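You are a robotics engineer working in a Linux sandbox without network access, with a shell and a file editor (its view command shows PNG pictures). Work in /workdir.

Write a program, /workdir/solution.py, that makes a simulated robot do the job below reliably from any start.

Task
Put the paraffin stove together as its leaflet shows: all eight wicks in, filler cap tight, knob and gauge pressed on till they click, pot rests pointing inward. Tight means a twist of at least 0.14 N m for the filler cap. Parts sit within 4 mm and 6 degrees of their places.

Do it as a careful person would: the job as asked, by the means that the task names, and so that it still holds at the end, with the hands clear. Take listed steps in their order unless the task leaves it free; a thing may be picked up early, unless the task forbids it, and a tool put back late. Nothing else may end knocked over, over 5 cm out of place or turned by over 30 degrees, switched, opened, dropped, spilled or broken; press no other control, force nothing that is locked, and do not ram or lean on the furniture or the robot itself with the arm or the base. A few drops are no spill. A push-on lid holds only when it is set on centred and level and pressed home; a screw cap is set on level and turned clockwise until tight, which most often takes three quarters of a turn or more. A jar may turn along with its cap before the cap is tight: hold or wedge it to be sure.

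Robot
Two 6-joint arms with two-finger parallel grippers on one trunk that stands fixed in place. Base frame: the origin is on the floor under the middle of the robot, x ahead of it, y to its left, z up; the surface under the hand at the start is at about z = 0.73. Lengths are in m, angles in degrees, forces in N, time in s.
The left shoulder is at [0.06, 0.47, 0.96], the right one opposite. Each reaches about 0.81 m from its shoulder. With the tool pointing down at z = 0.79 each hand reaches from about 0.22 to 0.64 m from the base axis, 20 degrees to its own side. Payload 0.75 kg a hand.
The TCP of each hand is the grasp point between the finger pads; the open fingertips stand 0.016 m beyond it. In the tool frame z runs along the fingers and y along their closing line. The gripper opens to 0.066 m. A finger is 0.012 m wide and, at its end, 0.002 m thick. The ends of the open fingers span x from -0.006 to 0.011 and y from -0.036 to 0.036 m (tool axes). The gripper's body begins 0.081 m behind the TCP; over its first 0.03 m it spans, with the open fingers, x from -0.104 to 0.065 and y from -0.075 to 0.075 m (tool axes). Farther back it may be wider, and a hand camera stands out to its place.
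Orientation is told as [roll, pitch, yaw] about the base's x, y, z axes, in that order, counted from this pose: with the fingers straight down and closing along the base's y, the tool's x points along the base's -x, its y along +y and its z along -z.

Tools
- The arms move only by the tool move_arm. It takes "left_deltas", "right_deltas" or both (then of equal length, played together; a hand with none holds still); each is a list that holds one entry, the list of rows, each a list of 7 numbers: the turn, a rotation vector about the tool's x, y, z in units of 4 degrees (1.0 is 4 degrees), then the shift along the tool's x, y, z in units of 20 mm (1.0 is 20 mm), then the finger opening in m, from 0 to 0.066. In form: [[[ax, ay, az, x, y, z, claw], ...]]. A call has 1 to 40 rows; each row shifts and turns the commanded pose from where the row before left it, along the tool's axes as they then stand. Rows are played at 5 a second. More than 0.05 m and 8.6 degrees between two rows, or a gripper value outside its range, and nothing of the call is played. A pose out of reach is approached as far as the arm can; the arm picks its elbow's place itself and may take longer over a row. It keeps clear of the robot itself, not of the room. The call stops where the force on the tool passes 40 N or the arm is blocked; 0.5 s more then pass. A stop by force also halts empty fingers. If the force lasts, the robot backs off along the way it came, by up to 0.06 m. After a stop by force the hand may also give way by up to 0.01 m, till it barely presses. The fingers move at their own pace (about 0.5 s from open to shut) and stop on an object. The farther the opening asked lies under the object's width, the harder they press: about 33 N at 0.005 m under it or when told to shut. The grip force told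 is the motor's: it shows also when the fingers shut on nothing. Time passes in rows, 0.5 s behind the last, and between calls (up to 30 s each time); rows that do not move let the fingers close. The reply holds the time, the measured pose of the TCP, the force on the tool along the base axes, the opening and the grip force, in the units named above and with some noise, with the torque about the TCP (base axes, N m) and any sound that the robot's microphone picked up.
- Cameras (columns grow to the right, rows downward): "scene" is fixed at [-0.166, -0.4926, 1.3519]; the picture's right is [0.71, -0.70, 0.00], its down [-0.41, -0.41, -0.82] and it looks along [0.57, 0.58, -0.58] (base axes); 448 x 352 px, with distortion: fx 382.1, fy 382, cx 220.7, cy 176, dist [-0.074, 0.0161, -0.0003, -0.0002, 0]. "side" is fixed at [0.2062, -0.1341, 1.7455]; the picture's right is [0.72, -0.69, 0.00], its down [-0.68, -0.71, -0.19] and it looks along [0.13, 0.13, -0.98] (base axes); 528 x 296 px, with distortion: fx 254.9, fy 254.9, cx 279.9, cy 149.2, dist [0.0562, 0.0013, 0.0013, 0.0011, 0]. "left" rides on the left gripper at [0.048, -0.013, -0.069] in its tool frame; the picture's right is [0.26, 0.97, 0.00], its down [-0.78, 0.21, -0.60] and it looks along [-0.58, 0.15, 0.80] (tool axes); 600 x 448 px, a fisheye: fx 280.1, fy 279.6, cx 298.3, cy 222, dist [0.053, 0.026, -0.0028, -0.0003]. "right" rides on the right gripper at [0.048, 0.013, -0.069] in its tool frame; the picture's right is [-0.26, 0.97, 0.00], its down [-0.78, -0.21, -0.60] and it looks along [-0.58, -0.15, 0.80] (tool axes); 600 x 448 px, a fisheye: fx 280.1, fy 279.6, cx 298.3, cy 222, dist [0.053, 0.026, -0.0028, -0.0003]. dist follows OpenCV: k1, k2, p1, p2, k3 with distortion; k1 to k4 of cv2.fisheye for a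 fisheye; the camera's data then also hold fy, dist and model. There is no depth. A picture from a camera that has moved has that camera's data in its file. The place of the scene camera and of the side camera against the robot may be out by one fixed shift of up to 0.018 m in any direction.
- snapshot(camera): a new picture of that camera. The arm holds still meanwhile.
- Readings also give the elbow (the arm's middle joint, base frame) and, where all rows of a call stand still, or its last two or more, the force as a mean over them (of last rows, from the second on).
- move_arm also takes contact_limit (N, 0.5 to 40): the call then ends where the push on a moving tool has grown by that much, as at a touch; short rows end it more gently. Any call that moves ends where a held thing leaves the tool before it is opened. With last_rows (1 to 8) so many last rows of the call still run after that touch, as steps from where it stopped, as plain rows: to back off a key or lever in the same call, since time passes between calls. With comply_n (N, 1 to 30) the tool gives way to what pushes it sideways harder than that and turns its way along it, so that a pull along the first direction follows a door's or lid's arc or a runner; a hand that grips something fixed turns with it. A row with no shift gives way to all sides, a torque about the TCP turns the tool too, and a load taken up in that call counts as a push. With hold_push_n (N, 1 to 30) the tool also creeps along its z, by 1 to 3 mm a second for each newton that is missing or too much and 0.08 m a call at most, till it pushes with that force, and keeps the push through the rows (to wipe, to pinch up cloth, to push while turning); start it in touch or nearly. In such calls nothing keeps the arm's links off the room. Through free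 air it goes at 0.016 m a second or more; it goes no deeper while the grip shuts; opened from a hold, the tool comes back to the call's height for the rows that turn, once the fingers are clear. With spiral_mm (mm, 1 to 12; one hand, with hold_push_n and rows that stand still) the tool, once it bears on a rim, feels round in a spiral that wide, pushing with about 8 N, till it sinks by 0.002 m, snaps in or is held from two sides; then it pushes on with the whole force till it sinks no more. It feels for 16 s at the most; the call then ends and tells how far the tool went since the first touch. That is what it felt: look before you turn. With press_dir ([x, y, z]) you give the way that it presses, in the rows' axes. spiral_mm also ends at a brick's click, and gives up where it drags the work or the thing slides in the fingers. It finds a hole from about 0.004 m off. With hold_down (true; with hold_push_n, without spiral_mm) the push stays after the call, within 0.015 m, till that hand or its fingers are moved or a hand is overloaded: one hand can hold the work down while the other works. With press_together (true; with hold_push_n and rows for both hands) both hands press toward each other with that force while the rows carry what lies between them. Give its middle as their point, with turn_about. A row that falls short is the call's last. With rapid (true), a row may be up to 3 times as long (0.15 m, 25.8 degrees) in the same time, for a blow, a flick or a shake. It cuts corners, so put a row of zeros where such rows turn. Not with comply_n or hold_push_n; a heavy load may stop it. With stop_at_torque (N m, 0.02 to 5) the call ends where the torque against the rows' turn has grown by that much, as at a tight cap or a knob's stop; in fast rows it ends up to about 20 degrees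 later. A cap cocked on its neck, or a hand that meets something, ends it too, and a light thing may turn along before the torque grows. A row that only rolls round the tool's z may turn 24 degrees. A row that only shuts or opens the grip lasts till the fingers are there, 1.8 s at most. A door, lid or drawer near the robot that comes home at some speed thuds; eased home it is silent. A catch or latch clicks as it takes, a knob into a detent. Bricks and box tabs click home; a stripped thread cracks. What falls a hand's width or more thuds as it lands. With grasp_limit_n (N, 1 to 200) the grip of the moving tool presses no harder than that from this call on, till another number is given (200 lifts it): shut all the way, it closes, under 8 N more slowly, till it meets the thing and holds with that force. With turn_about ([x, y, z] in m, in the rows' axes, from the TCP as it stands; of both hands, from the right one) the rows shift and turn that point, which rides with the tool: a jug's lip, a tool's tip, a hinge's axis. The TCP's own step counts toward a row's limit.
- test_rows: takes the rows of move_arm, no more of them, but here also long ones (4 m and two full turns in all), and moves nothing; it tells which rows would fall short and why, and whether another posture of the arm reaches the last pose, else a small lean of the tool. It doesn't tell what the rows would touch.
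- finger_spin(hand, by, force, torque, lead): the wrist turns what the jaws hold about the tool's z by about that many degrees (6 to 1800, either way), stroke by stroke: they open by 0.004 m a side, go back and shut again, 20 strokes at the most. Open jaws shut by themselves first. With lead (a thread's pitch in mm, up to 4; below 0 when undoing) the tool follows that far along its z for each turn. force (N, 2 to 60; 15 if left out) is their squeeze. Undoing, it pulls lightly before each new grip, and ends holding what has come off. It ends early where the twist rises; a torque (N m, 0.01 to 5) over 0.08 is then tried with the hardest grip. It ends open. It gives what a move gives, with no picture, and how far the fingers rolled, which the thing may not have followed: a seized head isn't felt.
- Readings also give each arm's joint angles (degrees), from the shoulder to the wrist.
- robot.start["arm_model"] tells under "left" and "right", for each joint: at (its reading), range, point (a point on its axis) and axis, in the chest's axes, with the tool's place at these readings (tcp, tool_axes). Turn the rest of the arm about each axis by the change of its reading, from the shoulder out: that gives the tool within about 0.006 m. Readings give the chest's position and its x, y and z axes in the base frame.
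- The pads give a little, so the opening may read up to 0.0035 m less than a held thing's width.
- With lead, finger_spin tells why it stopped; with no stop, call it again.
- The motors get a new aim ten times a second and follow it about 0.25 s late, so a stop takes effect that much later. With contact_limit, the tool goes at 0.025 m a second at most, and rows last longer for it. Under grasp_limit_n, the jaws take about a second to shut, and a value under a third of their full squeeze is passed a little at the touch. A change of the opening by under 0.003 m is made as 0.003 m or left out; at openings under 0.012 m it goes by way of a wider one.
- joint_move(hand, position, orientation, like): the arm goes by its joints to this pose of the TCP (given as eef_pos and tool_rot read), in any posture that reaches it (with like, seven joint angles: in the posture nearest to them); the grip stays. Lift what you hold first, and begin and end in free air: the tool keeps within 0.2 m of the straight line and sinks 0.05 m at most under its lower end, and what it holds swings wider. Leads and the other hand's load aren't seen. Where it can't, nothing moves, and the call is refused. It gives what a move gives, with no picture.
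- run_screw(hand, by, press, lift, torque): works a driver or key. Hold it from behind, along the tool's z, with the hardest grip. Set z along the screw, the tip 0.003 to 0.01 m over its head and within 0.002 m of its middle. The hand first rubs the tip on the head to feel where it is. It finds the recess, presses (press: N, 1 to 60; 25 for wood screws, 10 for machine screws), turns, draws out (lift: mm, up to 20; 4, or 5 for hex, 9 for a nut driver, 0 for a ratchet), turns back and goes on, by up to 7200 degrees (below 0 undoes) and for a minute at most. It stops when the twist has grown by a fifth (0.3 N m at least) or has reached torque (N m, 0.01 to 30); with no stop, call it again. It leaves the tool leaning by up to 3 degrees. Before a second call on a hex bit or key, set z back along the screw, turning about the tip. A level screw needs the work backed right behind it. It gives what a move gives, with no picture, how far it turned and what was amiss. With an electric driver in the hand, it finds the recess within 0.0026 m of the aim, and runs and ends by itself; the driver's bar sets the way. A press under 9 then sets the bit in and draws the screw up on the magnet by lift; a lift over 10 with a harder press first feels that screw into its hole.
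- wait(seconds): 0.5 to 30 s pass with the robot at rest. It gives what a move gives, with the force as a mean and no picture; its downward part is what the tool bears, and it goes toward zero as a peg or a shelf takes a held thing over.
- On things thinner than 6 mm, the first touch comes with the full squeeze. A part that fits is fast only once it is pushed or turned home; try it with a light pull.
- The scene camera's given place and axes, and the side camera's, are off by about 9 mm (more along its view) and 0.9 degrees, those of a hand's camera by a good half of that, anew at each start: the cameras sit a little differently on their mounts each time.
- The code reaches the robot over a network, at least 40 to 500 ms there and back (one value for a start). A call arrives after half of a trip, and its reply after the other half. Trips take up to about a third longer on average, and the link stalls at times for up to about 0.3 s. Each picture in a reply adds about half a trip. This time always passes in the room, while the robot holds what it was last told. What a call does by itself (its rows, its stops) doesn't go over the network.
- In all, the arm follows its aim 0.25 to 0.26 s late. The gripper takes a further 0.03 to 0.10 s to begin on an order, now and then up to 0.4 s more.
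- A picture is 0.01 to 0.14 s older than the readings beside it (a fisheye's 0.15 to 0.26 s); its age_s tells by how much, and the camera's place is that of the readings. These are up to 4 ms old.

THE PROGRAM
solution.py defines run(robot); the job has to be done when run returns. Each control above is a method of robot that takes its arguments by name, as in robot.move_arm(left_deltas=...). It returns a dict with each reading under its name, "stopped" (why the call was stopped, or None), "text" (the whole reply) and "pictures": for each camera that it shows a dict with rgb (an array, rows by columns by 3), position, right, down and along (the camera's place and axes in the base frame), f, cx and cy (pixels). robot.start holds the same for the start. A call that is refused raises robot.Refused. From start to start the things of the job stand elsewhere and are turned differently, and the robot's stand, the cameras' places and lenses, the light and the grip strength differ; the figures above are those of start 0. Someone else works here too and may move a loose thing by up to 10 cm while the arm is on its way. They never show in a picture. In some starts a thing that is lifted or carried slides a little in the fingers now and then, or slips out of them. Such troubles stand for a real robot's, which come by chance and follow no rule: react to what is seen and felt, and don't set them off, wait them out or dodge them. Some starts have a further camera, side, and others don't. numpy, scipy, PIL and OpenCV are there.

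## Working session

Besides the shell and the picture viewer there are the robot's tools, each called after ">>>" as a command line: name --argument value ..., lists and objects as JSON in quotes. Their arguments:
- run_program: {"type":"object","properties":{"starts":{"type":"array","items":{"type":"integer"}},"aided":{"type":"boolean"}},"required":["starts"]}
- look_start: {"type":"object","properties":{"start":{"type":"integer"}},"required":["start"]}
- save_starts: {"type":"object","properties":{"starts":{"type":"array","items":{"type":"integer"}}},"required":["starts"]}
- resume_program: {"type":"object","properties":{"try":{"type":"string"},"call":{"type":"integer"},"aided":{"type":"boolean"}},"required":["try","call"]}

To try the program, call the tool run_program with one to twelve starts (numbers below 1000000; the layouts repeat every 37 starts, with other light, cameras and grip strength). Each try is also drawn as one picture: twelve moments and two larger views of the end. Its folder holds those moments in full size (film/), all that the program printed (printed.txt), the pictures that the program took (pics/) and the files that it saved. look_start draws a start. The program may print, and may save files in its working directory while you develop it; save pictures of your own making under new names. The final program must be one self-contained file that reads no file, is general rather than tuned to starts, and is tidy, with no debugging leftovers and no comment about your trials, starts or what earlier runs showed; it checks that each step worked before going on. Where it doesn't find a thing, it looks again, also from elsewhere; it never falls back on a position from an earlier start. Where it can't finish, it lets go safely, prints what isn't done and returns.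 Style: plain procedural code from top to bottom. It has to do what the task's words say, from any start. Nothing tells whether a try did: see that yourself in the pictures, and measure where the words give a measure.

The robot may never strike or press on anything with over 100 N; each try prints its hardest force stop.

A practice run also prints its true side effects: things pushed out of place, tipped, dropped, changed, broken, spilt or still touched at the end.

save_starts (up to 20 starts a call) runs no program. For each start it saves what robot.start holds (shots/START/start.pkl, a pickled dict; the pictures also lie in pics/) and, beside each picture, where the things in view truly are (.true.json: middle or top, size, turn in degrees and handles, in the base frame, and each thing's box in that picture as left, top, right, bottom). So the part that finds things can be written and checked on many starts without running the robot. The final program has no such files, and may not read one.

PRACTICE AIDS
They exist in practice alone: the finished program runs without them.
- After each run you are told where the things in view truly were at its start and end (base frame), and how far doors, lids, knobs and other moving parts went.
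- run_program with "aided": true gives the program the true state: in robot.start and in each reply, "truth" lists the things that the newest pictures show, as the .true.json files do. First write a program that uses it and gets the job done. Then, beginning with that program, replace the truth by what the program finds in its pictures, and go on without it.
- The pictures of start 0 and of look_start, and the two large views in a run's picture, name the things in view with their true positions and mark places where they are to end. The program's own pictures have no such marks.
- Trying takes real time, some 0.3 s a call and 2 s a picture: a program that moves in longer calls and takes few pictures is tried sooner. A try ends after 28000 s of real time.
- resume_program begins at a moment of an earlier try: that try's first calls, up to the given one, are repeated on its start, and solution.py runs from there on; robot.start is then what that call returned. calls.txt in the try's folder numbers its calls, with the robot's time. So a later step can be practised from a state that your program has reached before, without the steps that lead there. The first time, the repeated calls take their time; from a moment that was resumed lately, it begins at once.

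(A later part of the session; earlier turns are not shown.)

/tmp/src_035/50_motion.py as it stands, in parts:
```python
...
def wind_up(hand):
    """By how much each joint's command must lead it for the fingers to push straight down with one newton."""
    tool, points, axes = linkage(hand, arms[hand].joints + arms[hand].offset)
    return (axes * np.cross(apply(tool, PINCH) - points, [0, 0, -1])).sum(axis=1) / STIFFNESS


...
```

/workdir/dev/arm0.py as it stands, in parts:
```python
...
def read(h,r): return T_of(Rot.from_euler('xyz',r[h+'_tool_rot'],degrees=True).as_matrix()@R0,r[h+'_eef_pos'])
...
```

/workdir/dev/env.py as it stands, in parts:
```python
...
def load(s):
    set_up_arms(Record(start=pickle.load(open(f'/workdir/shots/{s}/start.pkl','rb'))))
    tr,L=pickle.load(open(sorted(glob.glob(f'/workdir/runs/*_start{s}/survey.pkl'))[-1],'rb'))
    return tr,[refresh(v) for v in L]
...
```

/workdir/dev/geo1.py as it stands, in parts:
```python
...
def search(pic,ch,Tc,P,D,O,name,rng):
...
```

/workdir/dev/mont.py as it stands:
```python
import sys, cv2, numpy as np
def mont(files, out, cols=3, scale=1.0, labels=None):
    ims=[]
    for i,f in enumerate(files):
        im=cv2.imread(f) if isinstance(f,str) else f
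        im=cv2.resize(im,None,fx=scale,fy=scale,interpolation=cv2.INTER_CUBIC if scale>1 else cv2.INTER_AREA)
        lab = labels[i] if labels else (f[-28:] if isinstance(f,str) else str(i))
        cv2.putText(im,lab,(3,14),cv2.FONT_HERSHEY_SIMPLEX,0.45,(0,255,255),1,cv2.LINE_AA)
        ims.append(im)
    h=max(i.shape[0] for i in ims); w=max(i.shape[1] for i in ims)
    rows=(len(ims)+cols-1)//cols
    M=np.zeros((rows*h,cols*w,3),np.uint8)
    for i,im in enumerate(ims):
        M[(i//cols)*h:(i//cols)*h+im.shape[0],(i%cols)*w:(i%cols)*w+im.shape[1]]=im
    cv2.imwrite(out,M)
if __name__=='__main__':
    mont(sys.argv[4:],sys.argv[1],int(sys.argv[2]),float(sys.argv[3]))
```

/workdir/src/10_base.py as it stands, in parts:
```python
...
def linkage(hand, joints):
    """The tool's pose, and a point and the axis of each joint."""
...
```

```bash
cd /workdir; cat dev/harness.py dev/main_all.py dev/env.py dev/refit.py dev/sub.py dev/sh.py dev/lg.sh dev/t2.py; cat /tmp/reg.py; ls runs | tail -40; df -h /workdir | tail -1
```

```text
import glob,pickle,sys,time,os,re,traceback,json
sys.path.insert(0,'/workdir/dev')
_calls=[0]; _log=open('log.txt','w'); _truth=[None]; _clock=[0.0]
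def _fmt(x):
    if isinstance(x,np.ndarray): return np.array2string(x,precision=3 if np.abs(x).max(initial=0)<1 else 1,suppress_small=True,max_line_width=300).replace('\n','')
    return str(x)
def LOG(*a): print('%4d'%_calls[0],*[_fmt(x) for x in a],file=_log,flush=True)
def SOUND(r):
    m=re.findall(r'(?i)(?:sound|heard|microphone)[^\n]*',r['text']); return ' '.join(m)+(' STOP '+str(r['stopped']) if r['stopped'] else '')
def SHOW(view,frame,outline_from,tag):
    scale=2; crop=360
    im=cv2.resize(np.ascontiguousarray(view.rgb[...,::-1]),None,fx=scale,fy=scale,interpolation=cv2.INTER_CUBIC)
    U=pixels_of(view,apply(frame,outline_from(apply(inverse(frame),view.camera[:3,3]),view)[:,:3])); F=sample(view.free,U)>0.5
    if not len(U): return
    for u,f in zip(U,F): cv2.circle(im,tuple(((u+0.5)*scale-0.5).round().astype(int).tolist()),1,(0,0,255) if f else (255,120,0),-1)
    crop=int(np.clip(np.ptp(U,axis=0).max()*scale*1.25,300,im.shape[0]))
    c=((U.min(0)+U.max(0))/2*scale).astype(int); x0=int(np.clip(c[0]-crop//2,0,im.shape[1]-crop)); y0=int(np.clip(c[1]-crop//2,0,im.shape[0]-crop))
    os.makedirs('show',exist_ok=True); cv2.imwrite('show/%04d_%s.jpg'%(getattr(view,'call',_calls[0]),tag),im[y0:y0+crop,x0:x0+crop])
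def CHECKPOINT(name):
    os.makedirs('ck',exist_ok=True)
    pickle.dump((_calls[0],dict(arms),{k:v for k,v in vars(world).items() if k!='robot'}),open('ck/%04d_%s.pkl'%(_calls[0],name.replace(' ','_')),'wb'))
def TRUTH(kind,frame):
    """true centre minus believed, mm"""
    names={'wick':'stove wick','tank':'stove tank'}; c=apply(frame,{'tank':[0,0,.05],'pot rest':[.0225,0,.074],'flame spreader':[0,0,.013]}.get(kind) or [0,0,SHAPES[kind].height/2])
    T=[t for t in (_truth[0] or []) if t['name']==names.get(kind,kind) or (kind in('cap','gauge','knob') and kind in t['name'])]
    if not T: return ''
    t=min(T,key=lambda t:length(t['centre']-c)); return 'truth-est %s tilt %s'%(_fmt((t['centre']-c)*1000),t['tilt'])
for _f in sorted(glob.glob('/workdir/src/*.py')): exec(compile(open(_f).read(),_f,'exec'))
_as_view=as_view
def as_view(hand,picture):
    v=_as_view(hand,picture); v.call=_calls[0]; os.makedirs('views',exist_ok=True)
    keep={k:x for k,x in vars(v).items() if k not in('colour','shades','free','rgb')}; keep['truth']=_truth[0]
    keep['png']=cv2.imencode('.png',np.ascontiguousarray(v.rgb))[1]
    pickle.dump((keep,dict(arms),{k:x for k,x in vars(world).items() if k not in('robot','views')}),open('views/%04d.pkl'%_calls[0],'wb')); return v
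class Proxy:
    def __init__(s,r): s.r=r; s.start=r.start; s.Refused=r.Refused; s.f=open('texts.txt','w')
    def __getattr__(s,n):
        f=getattr(s.r,n)
        def call(**k):
            r=f(**k); _calls[0]+=1; _clock[0]=r.get('clock',_clock[0])
            if n=='snapshot': _truth[0]=r.get('truth')
            else:
                print('#',_calls[0],n,{a:b for a,b in k.items() if 'deltas' not in a},r.get('text'),file=s.f,flush=True)
                if SOUND(r): LOG('   !!',SOUND(r))
            return r
        return call
_run=globals().get('run')
def run(robot):
    t0=time.process_time(); robot=Proxy(robot)
    try: exec(open('/workdir/dev/main.py').read(),globals()); main(robot)
    except Exception as e: LOG(traceback.format_exc()); print('EXC',repr(e))
    print('calls',_calls[0],'clock',_clock[0],'cpu %.0f'%(time.process_time()-t0))
def resume(robot,path):
    n,a,w=pickle.load(open(glob.glob('/workdir/runs/'+path+'*')[0],'rb')); _calls[0]=n; arms.update(a); vars(world).update(w); world.robot=robot
def resume_view(robot,run,n):
    v,a,w=pickle.load(open('/workdir/runs/%s/views/%04d.pkl'%(run,n),'rb')); _calls[0]=n; arms.update(a); vars(world).update(w); world.robot=robot
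def true_of(name,cam='scene'):
    r=world.robot.snapshot(camera=cam); return [t for t in r['truth'] if t['name']==name]
START=int(os.getcwd().split('start')[-1].split('_')[0]) if 'start' in os.getcwd() else -1
_take=take_readings; _states=open('states.pkl','wb')
def _state(): return dict(arms),{k:v for k,v in vars(world).items() if k not in('robot','views')}
def take_readings(reply):
    _take(reply); pickle.dump((_calls[0],*_state()),_states); _states.flush()
def resume_call(robot,run,n):
    f=open('/workdir/runs/%s/states.pkl'%run,'rb')
    while True:
        k,a,w=pickle.load(f)
        if k==n: break
    _calls[0]=n; arms.update(a); vars(world).update(w); world.robot=robot
def in_tank(hand): return apply(inverse(world.tank),(tool_now(hand)@arms[hand].held)[:3,3])*1000
def main(robot):
    set_up_arms(robot); assemble()
    for hand in HANDS: go_home(hand)
import glob,pickle,sys,time
sys.path.insert(0,'/workdir/dev')
def LOG(*a): pass
def SHOW(*a,**k): pass
def SOUND(r): return ""
for _f in sorted(glob.glob('/workdir/src/*.py')): exec(compile(open(_f).read(),_f,'exec'))
from mont import mont
np.set_printoptions(precision=2,suppress=True,linewidth=200)
def load(s):
    set_up_arms(Record(start=pickle.load(open(f'/workdir/shots/{s}/start.pkl','rb'))))
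    tr,L=pickle.load(open(sorted(glob.glob(f'/workdir/runs/*_start{s}/survey.pkl'))[-1],'rb'))
    return tr,[refresh(v) for v in L]
def draw(view,frame,outline_from,scale=2,crop=None,col=(0,0,255),im=None):
    if im is None: im=cv2.resize(np.ascontiguousarray(view.rgb[...,::-1]),None,fx=scale,fy=scale,interpolation=cv2.INTER_CUBIC)
    U=pixels_of(view,apply(frame,outline_from(apply(inverse(frame),view.camera[:3,3]),view)[:,:3])); F=sample(view.free,U)>0.5
    for u,f in zip(U,F): cv2.circle(im,tuple(((u+0.5)*scale-0.5).round().astype(int).tolist()),1,col if f else (120,120,120),-1)
    if crop:
        c=((U.min(0)+U.max(0))/2*scale).astype(int); x0=np.clip(c[0]-crop//2,0,im.shape[1]-crop); y0=np.clip(c[1]-crop//2,0,im.shape[0]-crop); im=im[y0:y0+crop,x0:x0+crop].copy()
    return im
def state(run,n=None):
    f=open('/workdir/runs/%s/states.pkl'%run,'rb')
    while True:
        try: k,a,w=pickle.load(f)
        except EOFError: break
        if k==n: break
    arms.update(a); vars(world).update(w); return k
def view_at(run,n):
    v,a,w=pickle.load(open('/workdir/runs/%s/views/%04d.pkl'%(run,n),'rb')); arms.update(a); vars(world).update(w)
    v=Record(**v); v.rgb=cv2.imdecode(v.png,1); return refresh(v)
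def TRUTH(*a): return ''
def CHECKPOINT(*a): pass
def survey_views(run):
    """calibrated survey views of a run, and the truth seen in them"""
    if 'survey' in run:
        a,w=pickle.load(open('/tmp/world%s.pkl'%run[6:],'rb')); arms.update(a); world.tank=w['tank']; world.old=w
        return [refresh(v) for v in pickle.load(open('/workdir/runs/012_start%s/survey.pkl'%run[6:],'rb'))[1] if v.tag!='fing']
    fs=sorted(glob.glob('/workdir/runs/%s/views/*.pkl'%run)); V=[]
    for f in fs:
        v,a,w=pickle.load(open(f,'rb'))
        if w['parts']: break
        v=Record(**v); v.rgb=cv2.imdecode(v.png,1)
        if v.tool[2,2]<-0.7 or v.tool[2,3]<1.05: V.append(v)
    n,a,w=pickle.load(open(glob.glob('/workdir/runs/%s/ck/*surveyed*'%run)[0],'rb')); arms.update(a); world.tank=w['tank']; world.old=w
    return [refresh(v) for v in V]
exec(open('/workdir/dev/env.py').read())
import re,os
ims=[]; out=[]; cur=[None]
def LOG(*a): out.append(' '.join(np.array2string(x,precision=1,suppress_small=True) if isinstance(x,np.ndarray) else str(x) for x in a))
def SHOW(view,frame,of,tag):
    if tag=='tank': return
    U=pixels_of(view,apply(frame,of(apply(inverse(frame),view.camera[:3,3]),view)[:,:3]))
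    crop=int(np.clip(np.ptp(U,axis=0).max()*3*1.2,200,1340)) if len(U) else 300
    im=cv2.resize(draw(view,frame,of,3,crop),(260,260),interpolation=cv2.INTER_AREA); cv2.putText(im,cur[0],(2,12),0,0.4,(0,255,255),1); ims.append(im); cur.append((view,frame,of))
def TRUTH(kind,frame):
    names={'wick':'stove wick'}; c=apply(frame,{'pot rest':[.0225,0,.074],'flame spreader':[0,0,.013]}.get(kind) or [0,0,SHAPES[kind].height/2])
    T=[t for t in (V.truth or []) if t['name']==names.get(kind,kind) or (kind in('cap','gauge','knob') and kind in t['name'])]
    if not T: return ''
    t=min(T,key=lambda t:length(t['centre']-c)); return 'te %s tilt %s'%(np.round((t['centre']-c)*1000,1),t['tilt'])
def cases(runs,kind,tags='part|load|seat'):
    for run in runs:
        for l in open('/workdir/runs/%s/log.txt'%run):
            m=re.match(r'\s*(\d+)\s+(%s) (%s) (\d\.\d+)/(\d+)'%(tags,kind),l)
            if m: yield run,int(m[1]),m[2],m[3],float(m[4]),int(m[5])
def refit(run,n,tag,kind,fix=None):
    global V
    V=v=view_at(run,n); cur[0]='%s:%d %s'%(run.split('start')[1],n,tag); tip=apply(v.tool,[0,0,0.05])
    part=arms[v.hand].load if tag=='load' else min([p for p in world.parts if p.kind==kind],key=lambda p:length(apply(p.pose,[0,0,height_of(kind)])-tip))
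    if fix: fix(part,tag)
    if tag=='seat': check_tank(v)
    ok=check_load(v.hand,v) if tag=='load' else (check_seat if tag=='seat' else check_part)(part,v)
    return ok,re.sub(' +',' ',out[-1])
def sheet(cols=5):
    while len(ims)%cols: ims.append(ims[0]*0)
    cv2.imwrite('/workdir/v/m.jpg',np.vstack([np.hstack(ims[i:i+cols]) for i in range(0,len(ims),cols)]),[1,88])
def sub(p,*pairs):
    p='/workdir/src/'+p; s=open(p).read()
    for a,b in zip(pairs[::2],pairs[1::2]):
        assert s.count(a)==1,(p,s.count(a),a); s=s.replace(a,b)
    open(p,'w').write(s)
import sys,glob,cv2,numpy as np,os
# usage: sh.py size cols file-globs...
size,cols=int(sys.argv[1]),int(sys.argv[2]); fs=[f for g in sys.argv[3:] for f in sorted(glob.glob('/workdir/runs/'+g))]
ims=[]
for f in fs:
    im=cv2.imread(f); k=size/max(im.shape[:2]); im=cv2.resize(im,None,fx=k,fy=k,interpolation=cv2.INTER_AREA); o=np.zeros((size,size,3),np.uint8); o[:im.shape[0],:im.shape[1]]=im[:size,:size]
    p=f.split('/'); cv2.putText(o,p[3].split('start')[-1]+':'+p[-1][:-4],(2,12),0,0.45,(0,255,255),1); ims.append(o)
while len(ims)%cols: ims.append(ims[0]*0)
cv2.imwrite('/workdir/v/m.jpg',np.vstack([np.hstack(ims[i:i+cols]) for i in range(0,len(ims),cols)]),[1,88]); print(len(fs))
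#!/bin/bash
# lg.sh run from to [extra grep -v patterns]
awk -v a=${2:-58} -v b=${3:-99999} '$1+0>=a && $1+0<=b' /workdir/runs/$1/log.txt | grep -v -e settle -e 'anchor' -e twist -e 'at grasp' -e lifted ${4:+-e "$4"} | sed 's/truth-est/te/; s/  */ /g; s/; the comman.*//; s/STOP stopped in row//' | cut -c1-150
exec(open('/workdir/dev/env.py').read())
import os
rng=np.random.default_rng(int(os.environ.get('SEED',0)))
def hop(part,way):
    print(' %s:%s%.0f/%d%s'%(part.kind[:2],way.hand[0],way.cost,np.degrees(np.arccos(-way.hold.tool[2,2])),'' if way.station is way.goal else '>'),end='')
    s=way.station; part.pose=s.pose; part.hole=s if s.depth else None
    if not s.depth: part.pose=shifted(part.pose,*rng.normal(0,0.002,2))
    return True
def pull_tank(shift):
    plan=plan_pull(shift)
    if plan.cost==np.inf: raise Trouble('no hold on tank')
    hand,hold=plan.hand,plan.hold; print(' P%s%d'%(hand[0],np.degrees(np.arccos(-hold.tool[2,2])).round()),end='')
    d=world.tank[:2,:3]@(hold.point*[1,1,0]); yaw=0.5*wrap(heading(shift)-heading(d),180)*min(length(shift)/0.085,1)+rng.normal(0,2)
    move_tank(shifted(world.tank,*shift+rng.normal(0,0.004,2))@pose(turn('z',yaw),hold.point*[1,1,0])@pose(place=-hold.point*[1,1,0]))
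def screw_cap(part): plan_screwing(); return True
def survey(): pass
MISHAPS=0; world.robot=Record(Refused=Trouble)
for s in map(int,sys.argv[1:]):
    a,w=pickle.load(open(f'/workdir/dev/worlds/{s}.pkl','rb')); arms.update(a); vars(world).update(w)
    t0=time.time(); print(s,world.tank[:2,3],end='')
    try: assemble()
    except Trouble as e: print(' !!!',e,end='')
    print(' ->',world.tank[:2,3],'(%.0fs)'%(time.time()-t0),flush=True)
exec(open('/workdir/dev/refit.py').read())
kind,tags=sys.argv[1],sys.argv[2]; show=set(sys.argv[3:])
runs=[r.split('/')[-1] for r in sorted(glob.glob('/workdir/runs/035_*'))]
for run,n,tag,k,sh,cnt in cases(runs,kind,tags):
    key='%s:%d'%(run.split('start')[1],n)
    if show and key not in show: continue
    try: ok,txt=refit(run,n,tag,k)
    except Exception as e: print(key,'EXC',repr(e)); continue
    print(key,ok,txt.replace(k,'').replace('  ',' '))
if show: sheet(min(5,len(ims)))
016_start0
016_start1
016_start2
017_start1
018_start2
019_start2
020_start0
021_start2
022_start2
023_start2
024_start2
025_start2
026_start2
027_start2
028_start2
028_start4
028_start7
029_start7
030_start0
030_start3
030_start5
030_start7
031_start0
032_start7
033_start7
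034_start0
035_start12
035_start13
035_start14
035_start15
035_start16
035_start17
035_start18
035_start19
035_start20
035_start21
035_start22
035_start23
036_start14
037_start14
/dev/vda        252G  5.8G   76G   8% /
```

```bash
cd /workdir; ls runs/035_start22 runs/035_start22/film | head -40; dev/lg.sh 035_start22 330 420
```

```text
runs/035_start22:
calls.txt
ck
film
film.png
log.txt
pics
printed.txt
show
solution.py
states.pkl
texts.txt
views

runs/035_start22/film:
00_0s.png
01_46s.png
02_95s.png
03_158s.png
04_230s.png
05_318s.png
06_397s.png
07_548s.png
08_758s.png
09_935s.png
10_1099s.png
11_1258s.png
 332 part wick 0.83/24 [ 0.4 0.4 -0. 2.1 -0.5 -0.1] te [ 7.3 -4.6 0.1] tilt 0
 336 width 0.0066
 340 load wick 0.75/27 [ 1.1 -2.8 -0. 2.6 0.7 -0.5] te [ 4.4 -3.4 -0.4] tilt 1
 340 tank 0.78/202 [ 0.026 0.142 0.355 -0.448]
 343 in: high 37.6 [0.407 0.032] [-0.1 -1.6 2.3]
 344 in: high 26.4 [-0.073 0.103] [ 1. -0.4 3. ]
 345 in: high 21.2 [ 0.982 -0.406] [-2.6 8.4 13.8]
 348 tank 0.77/197 [ 0.015 0.054 0.089 -0.119]
 348 seat wick 0.76/13 [-0.2 -0.2 0. 0.1 0.1 -1.3] te [ 4.6 -1.6 1.3] tilt 0
 348 hop wick right cost 6.1 [0. 0. 0.054] lean 30 from [ 0.416 -0.127] to [0.385 0.115] goal [0.385 0.115]
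 351 part wick 0.90/26 [-0.4 -0.3 -0. -2.2 1.1 -0.1] te [ 4.5 -2.3 0.1] tilt 0
 354 width 0.0066
 358 load wick 0.92/34 [ 0.301 -0.167 -0.001 0.004 0.271 0.071] te [ 4.8 -2.4 0.8] tilt 1
 358 tank 0.82/146 [ 0.089 -0.264 -0.446 -0.158]
 364 in: high 41.0 [1.7 3. ] [1.9 2.1 8. ]
 365 in: high 34.4 [1.8 3.5] [-2.2 -5. 1.8]
 366 in: high 27.1 [1.6 3.1] [-0.5 -0.2 1.4]
 367 in: high 20.6 [1.9 3.2] [-2.2 -1.3 1.1]
 368 in: high 16.5 [2.1 3.8] [-1.4 -3.5 5.4]
 371 tank 0.75/144 [ 0.006 0.025 0.181 -0.367]
 371 seat wick 0.94/16 [-0.304 -0.137 -0. 0.112 -0.249 -0.751] te [ 5.8 -1.9 0.8] tilt 0
 371 hop wick right cost 5.5 [0. 0. 0.054] lean 30 from [ 0.389 -0.087] to [0.318 0.122] goal [0.318 0.122]
 373 part wick 0.72/21 [-0.136 0.066 -0. -0.397 -0.395 -0.033] te [ 5.1 -2.8 0. ] tilt 0
 376 width 0.0066
 380 load wick 0.75/27 [-0.4 1.3 0. -1.1 -0.2 0.4] te [ 5.2 -2. 0. ] tilt 0
 380 tank 0.78/179 [-0.078 -0.08 -0.047 -0.446]
 383 in: high 41.3 [1. 2.] [-0.7 -2.2 6.4]
 384 in: high 30.1 [0.304 0.84 ] [0.8 2.3 2. ]
 385 in: high 19.7 [0.986 0.55 ] [0.8 2. 1.9]
 386 in: high 8.8 [0.583 0.995] [0.4 0.9 1.2]
 387 in: high 0.7 [0.458 0.513] [1.5 0.9 1.7]
 390 tank 0.79/123 [-0.237 0.669 -0.096 -0.568]
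 390 seat wick 0.88/15 [-0.6 -0.3 0. 0.2 0.1 -2. ] te [ 4.2 -2.8 2. ] tilt 0
 390 hop wick right cost 5.5 [0. 0. 0.054] lean 30 from [ 0.424 -0.093] to [0.373 0.092] goal [0.373 0.092]
 392 part wick 0.79/23 [-0.103 -0.073 -0. 0.261 -0.084 -0.037] te [ 4.7 -2.2 0. ] tilt 0
 395 width 0.0066
 399 load wick 0.78/29 [ 0.07 -0.328 0.001 0.127 0.083 -0.385] te [ 5. -1.8 1.3] tilt 0
 399 tank 0.88/167 [ 0.387 -0.674 -0.057 -0.227]
 402 in: high 36.9 [ 0.639 -0.566] [-0.1 0.4 1.8]
 403 in: high 26.2 [-0.159 0.56 ] [1. 1.4 1.4]
 404 in: high 15.3 [0.25 0.595] [0.5 1. 1.7]
 405 in: high 3.1 [0.125 0.065] [0. 0.9 2.2]
 406 in: high -1.1 [0.744 0.667] [ 0.6 -1.1 5.9]
 409 tank 0.75/118 [-0.134 0.331 0.27 -0.316]
 409 seat wick 0.88/15 [ 0.123 -0.231 0. 0.143 0.03 -0.777] te [ 5.2 -2.3 0.8] tilt 0
 409 hop wick left cost 4.7 [0. 0. 0.054] lean 20 from [ 0.394 -0.052] to [0.325 0.098] goal [0.325 0.098]
 412 part wick 0.93/27 [ 0.4 0.6 -0. 2.3 -1.4 -0. ] te [ 6. -3.4 0. ] tilt 0
 415 width 0.0066
 419 load wick 0.97/34 [ 0.9 -0.6 -0. 0.1 0.6 -1.4] te [ 5.8 -3.1 0.6] tilt 1
 419 tank 0.80/203 [-0.091 -0.344 0.444 -0.258]
```

View /workdir/start0/pics/000_scene.png

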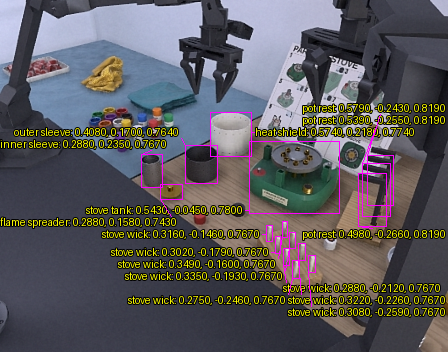

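```bash
cd /workdir; for s in 12 14 15 16 17; do echo == $s; awk '/hop (gauge|knob)/{p=1} /hop wick/{p=0} p' runs/035_start$s/log.txt | grep -e hop -e press -e felt -e snap | sed 's/  */ /g' | cut -c1-110; done | head -70
```

```text
== 12
 85 hop gauge left cost 4.0 [0. 0. 0.011] lean 0 from [0.364 0.072] to [0.469 0.412] goal [0.469 0.412]
 119 hop cap left cost 4.4 [0. 0. 0.009] lean 0 from [0.309 0.282] to [0.284 0.174] goal [0.284 0.174]
 190 hop gauge left cost 4.0 [0. 0. 0.011] lean 0 from [0.469 0.412] to [0.293 0.04 ] goal [0.293 0.04 ]
 205 felt [-0.234 -0.328 0.1 ] [0. 1.1 9.1]
 206 press 14 [ 1. -0.6 8.5] [68.2 68.4 56.1]
 207 !! heard: snap
 207 press 21 [ 4.2 -6.3 16.2] [68.3 67.5 54.8]
 211 hop knob left cost 4.8 [0. 0. 0.011] lean 20 from [ 0.273 -0.101] to [0.422 0.182] goal [0.422 0.182]
 226 felt [0.4 0.1 1.6] [-0.6 0.2 7.4]
 227 press 14 [ 1. -0.8 10.8] [-68.2 -68.1 57.4]
 228 press 21 [ 5.9 -3.2 16. ] [-67.8 -68.5 56.9]
 229 press 28 [ 6.6 -3.6 20.9] [-67.8 -68.7 56.6]
 230 !! heard: snap
 230 press 35 [12.6 -8.5 22.3] [-68. -68.7 55.8]
== 14
 85 hop knob left cost 4.8 [0. 0. 0.011] lean 10 from [0.297 0.227] to [0.279 0.462] goal [0.279 0.462]
 129 hop cap left cost 4.0 [0. 0. 0.009] lean 0 from [0.51 0.432] to [0.279 0.064] goal [0.279 0.064]
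 198 hop gauge left cost 4.3 [0. 0. 0.011] lean 10 from [ 0.272 -0.084] to [0.414 0.055] goal [0.414 0.055]
 213 felt [ 0.7 -0.8 1.3] [0. 0.5 8.3]
 214 press 14 [ 6.2 -7. 9.8] [68.7 69.1 57. ]
 215 press 21 [ 5.7 -6.4 15.2] [67.7 68.4 55.9]
 216 press 28 [ 9.2 -10.7 21.4] [67.4 68.3 55.9]
 217 !! heard: snap
 217 press 35 [ 11.8 -15.5 24.7] [66.4 67.6 53.6]
 221 hop knob left cost 4.8 [0. 0. 0.011] lean 10 from [0.28 0.462] to [0.285 0.2 ] goal [0.285 0.2 ]
 234 felt [0.3 0.1 1.6] [ 0.2 -0.2 7.9]
 235 press 14 [ 1.5 -1.5 8.9] [-68.3 -67.9 57.5]
 236 press 21 [ 2.2 -1.5 17.2] [-68.5 -67.9 57.1]
 237 !! heard: snap
 237 press 28 [ 3.5 -4.8 23.7] [-68.5 -67.8 56.3]
== 15
 119 hop gauge left cost 5.1 [0. 0. 0.011] lean 20 from [ 0.392 -0.046] to [0.473 0.426] goal [0.473 0.426]
 163 hop cap left cost 4.1 [0. 0. 0.009] lean 0 from [0.555 0.395] to [0.385 0.014] goal [0.385 0.014]
 235 hop gauge left cost 5.2 [0. 0. 0.011] lean 20 from [0.474 0.427] to [0.519 0.026] goal [0.519 0.026]
 252 felt [ 0.7 -0.8 5. ] [0.4 0.1 7.2]
 261 felt [ 0.5 -0.5 5.3] [-1.3 1.7 7.2]
 268 felt [-0.4 -0. 5.5] [-2.7 2.9 9.6]
 274 felt [-4.9 2.8 4.1] [-2.2 2.3 8.7]
 314 hop gauge left cost 6.3 [0. 0. 0.011] lean 10 from [0.476 0.424] to [0.508 0.036] goal [0.508 0.036]
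 332 felt [-0.329 -0.041 0.973] [-4.7 5.1 8.4]
 333 press 14 [ 9.5 -11.5 10.2] [67.3 67.6 56.2]
 334 press 21 [ 3. -3.6 11.4] [67. 67.2 56.2]
 335 press 28 [ 15.3 -15.7 18.4] [66.8 67.2 56.1]
 336 !! heard: snap
 336 press 35 [ 20.2 -20.3 24.5] [66.3 66.7 54.4]
 340 hop knob left cost 7.8 [0. 0. 0.011] lean 40 from [ 0.367 -0.147] to [0.355 0.156] goal [0.355 0.156]
 353 felt [-1.7 7.7 1.2] [-1. 1.3 8.3]
 354 press 14 [-0.6 -0.4 13.5] [-75.5 -69.1 57.2]
 355 !! heard: snap
 355 press 21 [-0.6 0.1 21.1] [-75.4 -69.2 56.1]
== 16
 200 hop gauge left cost 4.7 [0. 0. 0.011] lean 20 from [0.582 0.218] to [ 0.451 -0.013] goal [ 0.451 -0.013]
 215 felt [ 0.1 -0.8 3.1] [-0.6 1.3 6.7]
 223 felt [ 0.2 -0.2 1.9] [-1.3 1.6 7. ]
 224 press 14 [ 6.8 -8.7 7.8] [67.9 68.2 57.4]
 225 press 21 [ 11.8 -14.4 13.1] [67.5 68.2 57. ]
 226 press 28 [ 13.8 -17.9 17.8] [66.9 67.6 57.2]
 227 press 35 [ 18.2 -22.2 25.5] [66.2 67.1 56.9]
 233 hop gauge right cost 4.8 [0. 0. 0.011] lean 20 from [ 0.45 -0.006] to [ 0.45 -0.006] goal [ 0.45 -0.006]
 250 felt [-2.3 -2.9 -1.3] [-0.8 -0.9 6.7]
 251 press 14 [ 3.5 4.6 10.6] [69.9 65.5 54.7]
 252 press 21 [ 7.5 9.3 15.3] [69.9 65.5 54.6]
 253 !! heard: snap
 253 press 28 [11.9 12.6 22. ] [70.1 65.1 53.3]
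 257 hop knob right cost 7.0 [0. 0. 0.011] lean 30 from [ 0.345 -0.271] to [0.303 0.115] goal [0.303 0.115]
 272 felt [0.3 0.2 3.9] [-2.2 -3.1 7.5]
 280 felt [-2.2 -7.1 1.9] [-0.1 0.2 6.8]
 281 press 14 [ 1.8 6. 10.9] [-61.5 -70.6 57.7]
 282 press 21 [ 2.8 9. 15.2] [-61.4 -70.8 57.5]
```

```bash
cd /workdir; grep -A22 '^# 227 ' runs/035_start16/texts.txt | cut -c1-200 | head -30; cat > /tmp/pr.py <<'E'
exec(open('/workdir/dev/env.py').read())
import re
rows=[]
for run in sorted(glob.glob('/workdir/runs/035_*')):
    calls=[int(l.split()[0]) for l in open(run+'/log.txt') if '   press' in l]
    txt=open(run+'/texts.txt').read()
    f=open(run+'/states.pkl','rb')
    while True:
        try: k,a,w=pickle.load(f)
        except EOFError: break
        if k in calls:
            arms.update(a); hand=[h for h in HANDS if a[h].load][0]; arm=a[hand]
            t=txt.split('\n# %d '%k)[1].split('\n# ')[0]
            tq=np.array(eval(re.search(hand+r'_ft_torque: (\[.*?\])',t)[1]))
            tool,P,A=linkage(hand,arm.joints)
            tau=-(A*(np.cross(tool[:3,3]-P,arm.force)+tq)).sum(1)
            lead=arm.aim-arm.joints
            rows.append(np.r_[tau,lead]); 
            if run.endswith(('16','14')): print(run[-2:],k,tau,lead,wind_up(hand)*STIFFNESS*10)
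rows=np.array(rows)
for j in range(6): 
    p=np.polyfit(rows[:,6+j],rows[:,j],1); print(j,p,np.std(np.polyval(p,rows[:,6+j])-rows[:,j]))
E
python3 /tmp/pr.py
```

```text
# 227 move_arm {} clock: 508.1
left_eef_pos: [0.4423, -0.0075, 0.8092]
left_tool_rot: [5.8, -29.8, -47.5]
left_wrist_force: [18.2, -22.2, 25.5]
left_mean force: [17.08, -20.46, 25.36]
left_ft_torque: [0.31, 0.24, 0.26]
left_grip_width: 0.025
left_grip_force: 27.6
left_joint angles: [54.3, 45.1, 0.0, 74.5, -17.1, 32.7, 20.4]
left_elbow: [0.2089, 0.263, 1.1299]
right_eef_pos: [0.24, -0.3912, 1.0824]
right_tool_rot: [3.6, -0.2, -0.3]
right_wrist_force: [-0.1, 0.5, 0.7]
right_mean force: [0.03, -0.21, -0.06]
right_ft_torque: [0.0, 0.0, 0.02]
right_grip_width: 0.0351
right_grip_force: 0.2
right_joint angles: [20.3, -31.6, 0.0, 114.9, 3.3, 95.3, 20.9]
right_elbow: [-0.0401, -0.5069, 1.2469]
left joints allow a turn about the tool's z of: [190.0, -150.0]
chest position: [-0.0001, -0.0003, 0.9601]
chest axes: [[1.0, 0.0, 0.0], [0.0, 1.0, 0.0004], [0.0, -0.0004, 1.0]]
# 228 move_arm {} clock: 509.1
14 214 [ 0.04  6.71  6.1   0.01  2.19 -0.02] [ 0.   -0.02  0.76  0.13  0.31 -0.16] [0.   5.47 3.05 0.04 0.4  0.  ]
14 215 [0.03 9.62 7.58 0.07 2.34 0.  ] [ 0.06  0.92  0.89  0.01  0.79 -0.02] [0.   5.46 3.04 0.03 0.4  0.  ]
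14 216 [-0.1  13.68 11.22 -0.01  3.55  0.01] [ 0.    1.81  1.47  0.17  1.05 -0.17] [0.   5.45 3.04 0.03 0.41 0.  ]
14 217 [-0.74 16.28 14.04 -0.17  4.72 -0.  ] [ 0.    2.56  1.66  0.21  1.59 -0.28] [0.   5.44 3.03 0.03 0.42 0.  ]
14 235 [ 0.08  3.38  2.37 -0.05 -0.01 -0.03] [-0.02 -0.18  0.4  -0.03 -0.38 -0.21] [ 0.    3.55  1.8  -0.06 -0.38 -0.  ]
14 236 [ 0.21  6.36  4.04  0.02 -0.24  0.01] [-0.02  0.39  0.59 -0.07 -0.42 -0.2 ] [ 0.    3.54  1.8  -0.06 -0.38 -0.  ]
14 237 [-0.2   8.95  6.34 -0.21 -0.03 -0.  ] [-0.01  0.97  0.75 -0.1  -0.34 -0.09] [ 0.    3.55  1.81 -0.06 -0.37 -0.  ]
16 224 [-0.07  6.63  6.5   0.43  2.74 -0.04] [ 0.08  0.06  0.72 -0.    0.81 -0.  ] [ 0.    6.16  3.61  0.19  0.95 -0.  ]
16 225 [ 0.2  10.82 10.62  0.5   4.31 -0.19] [ 0.03  1.02  1.25  0.59  1.43 -0.84] [ 0.    6.15  3.61  0.19  0.95 -0.  ]
16 226 [-0.1  14.16 13.47  0.68  5.29 -0.2 ] [ 0.09  2.11  1.67  0.26  1.98 -1.11] [ 0.    6.14  3.6   0.19  0.95 -0.  ]
16 227 [ 0.46 19.51 17.9   1.2   6.65 -0.17] [ 0.03  3.01  2.27  0.67  2.44 -0.64] [ 0.    6.14  3.6   0.19  0.95 -0.  ]
16 251 [-0.14  7.36  5.25 -0.88  1.59  0.01] [ 0.03  0.3   0.41 -0.45  0.7  -0.09] [ 0.    6.01  3.27 -0.49  0.37  0.  ]
16 252 [-0.2  11.01  8.46 -1.34  2.82  0.06] [ 0.07  1.24  0.89 -0.84  0.97  0.02] [ 0.    6.01  3.27 -0.49  0.37  0.  ]
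16 253 [ 0.57 15.77 12.14 -1.56  4.08  0.06] [ 0.04  2.16  1.22 -1.05  1.33  0.48] [ 0.    6.01  3.27 -0.49  0.37  0.  ]
16 281 [-0.4   7.8   5.64  1.19  1.63 -0.02] [ 0.    0.15  0.58  1.01  0.34 -0.14] [ 0.    6.18  3.43  0.91  0.3  -0.  ]
16 282 [-0.48 10.93  8.02  1.73  2.3  -0.03] [ 0.04  1.2   0.96  1.5   0.72 -0.04] [ 0.    6.18  3.43  0.91  0.3  -0.  ]
16 283 [-0.47 14.81 12.11  2.6   4.04  0.  ] [ 0.08  2.26  1.16  1.97  1.22 -0.36] [ 0.    6.18  3.43  0.9   0.3  -0.  ]
0 [ 1.65 -0.01] 0.30316112549413954
1 [4.16 5.09] 1.4246697221496507
2 [7.02 1.22] 1.5136019704232084
3 [ 1.28 -0.06] 0.21799850288236633
4 [2.59 0.6 ] 0.5554334699529929
5 [0.16 0.01] 0.036646436617432984
```

```bash
cd /workdir; cat > /tmp/pr.py <<'E'
exec(open('/workdir/dev/env.py').read())
import re
rows=[]; D=[]
for run in sorted(glob.glob('/workdir/runs/035_*')):
    calls=[int(l.split()[0]) for l in open(run+'/log.txt') if '   press' in l]
    txt=open(run+'/texts.txt').read()
    f=open(run+'/states.pkl','rb'); prev=None
    while True:
        try: k,a,w=pickle.load(f)
        except EOFError: break
        if k in calls:
            arms.update(a); hand=[h for h in HANDS if a[h].load][0]; arm=a[hand]
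            t=txt.split('\n# %d '%k)[1].split('\n# ')[0]
            tq=np.array(eval(re.search(hand+r'_ft_torque: (\[.*?\])',t)[1]))
            tool,P,A=linkage(hand,arm.joints)
            tau=-(A*(np.cross(tool[:3,3]-P,arm.force)+tq)).sum(1)
            r=np.r_[tau,arm.aim-arm.joints]
            if prev and prev[0]==k-1: D.append(r-prev[1])
            prev=(k,r); rows.append(r)
D=np.array(D); print(len(D))
K,res,_,_=np.linalg.lstsq(D[:,6:],D[:,:6],rcond=None); print(K.T); print(np.sqrt(res/len(D)))
rows=np.array(rows)
K,res,_,_=np.linalg.lstsq(np.c_[rows[:,6:],np.ones(len(rows))],rows[:,:6],rcond=None); print(K.T); print(np.sqrt(res/len(rows)))
E
python3 /tmp/pr.py
```

```text
51
[[-0.74 -0.1   0.26  0.16  0.17  0.11]
 [ 0.73  3.46  0.78  0.34 -0.18 -0.04]
 [ 3.86  1.88  1.85 -0.1   1.37 -0.13]
 [ 1.7   0.05 -0.09  1.   -0.03  0.32]
 [ 3.45 -0.27  1.45  0.07  1.82  0.29]
 [-0.05  0.02 -0.02 -0.04 -0.01  0.13]]
[0.3  1.41 1.48 0.16 0.74 0.04]
[[ 2.42 -0.    0.14 -0.14 -0.09 -0.02 -0.12]
 [-2.05  3.13  1.47  0.25  0.95  0.93  4.77]
 [ 0.14  1.58  2.41 -0.23  1.95  0.02  2.64]
 [ 2.38  0.02  0.03  1.23 -0.09 -0.01 -0.09]
 [-0.06 -0.25  1.21  0.16  2.26  0.64  0.07]
 [-0.12  0.01 -0.01  0.01  0.    0.18  0.01]]
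[0.29 1.19 0.97 0.18 0.48 0.03]
```

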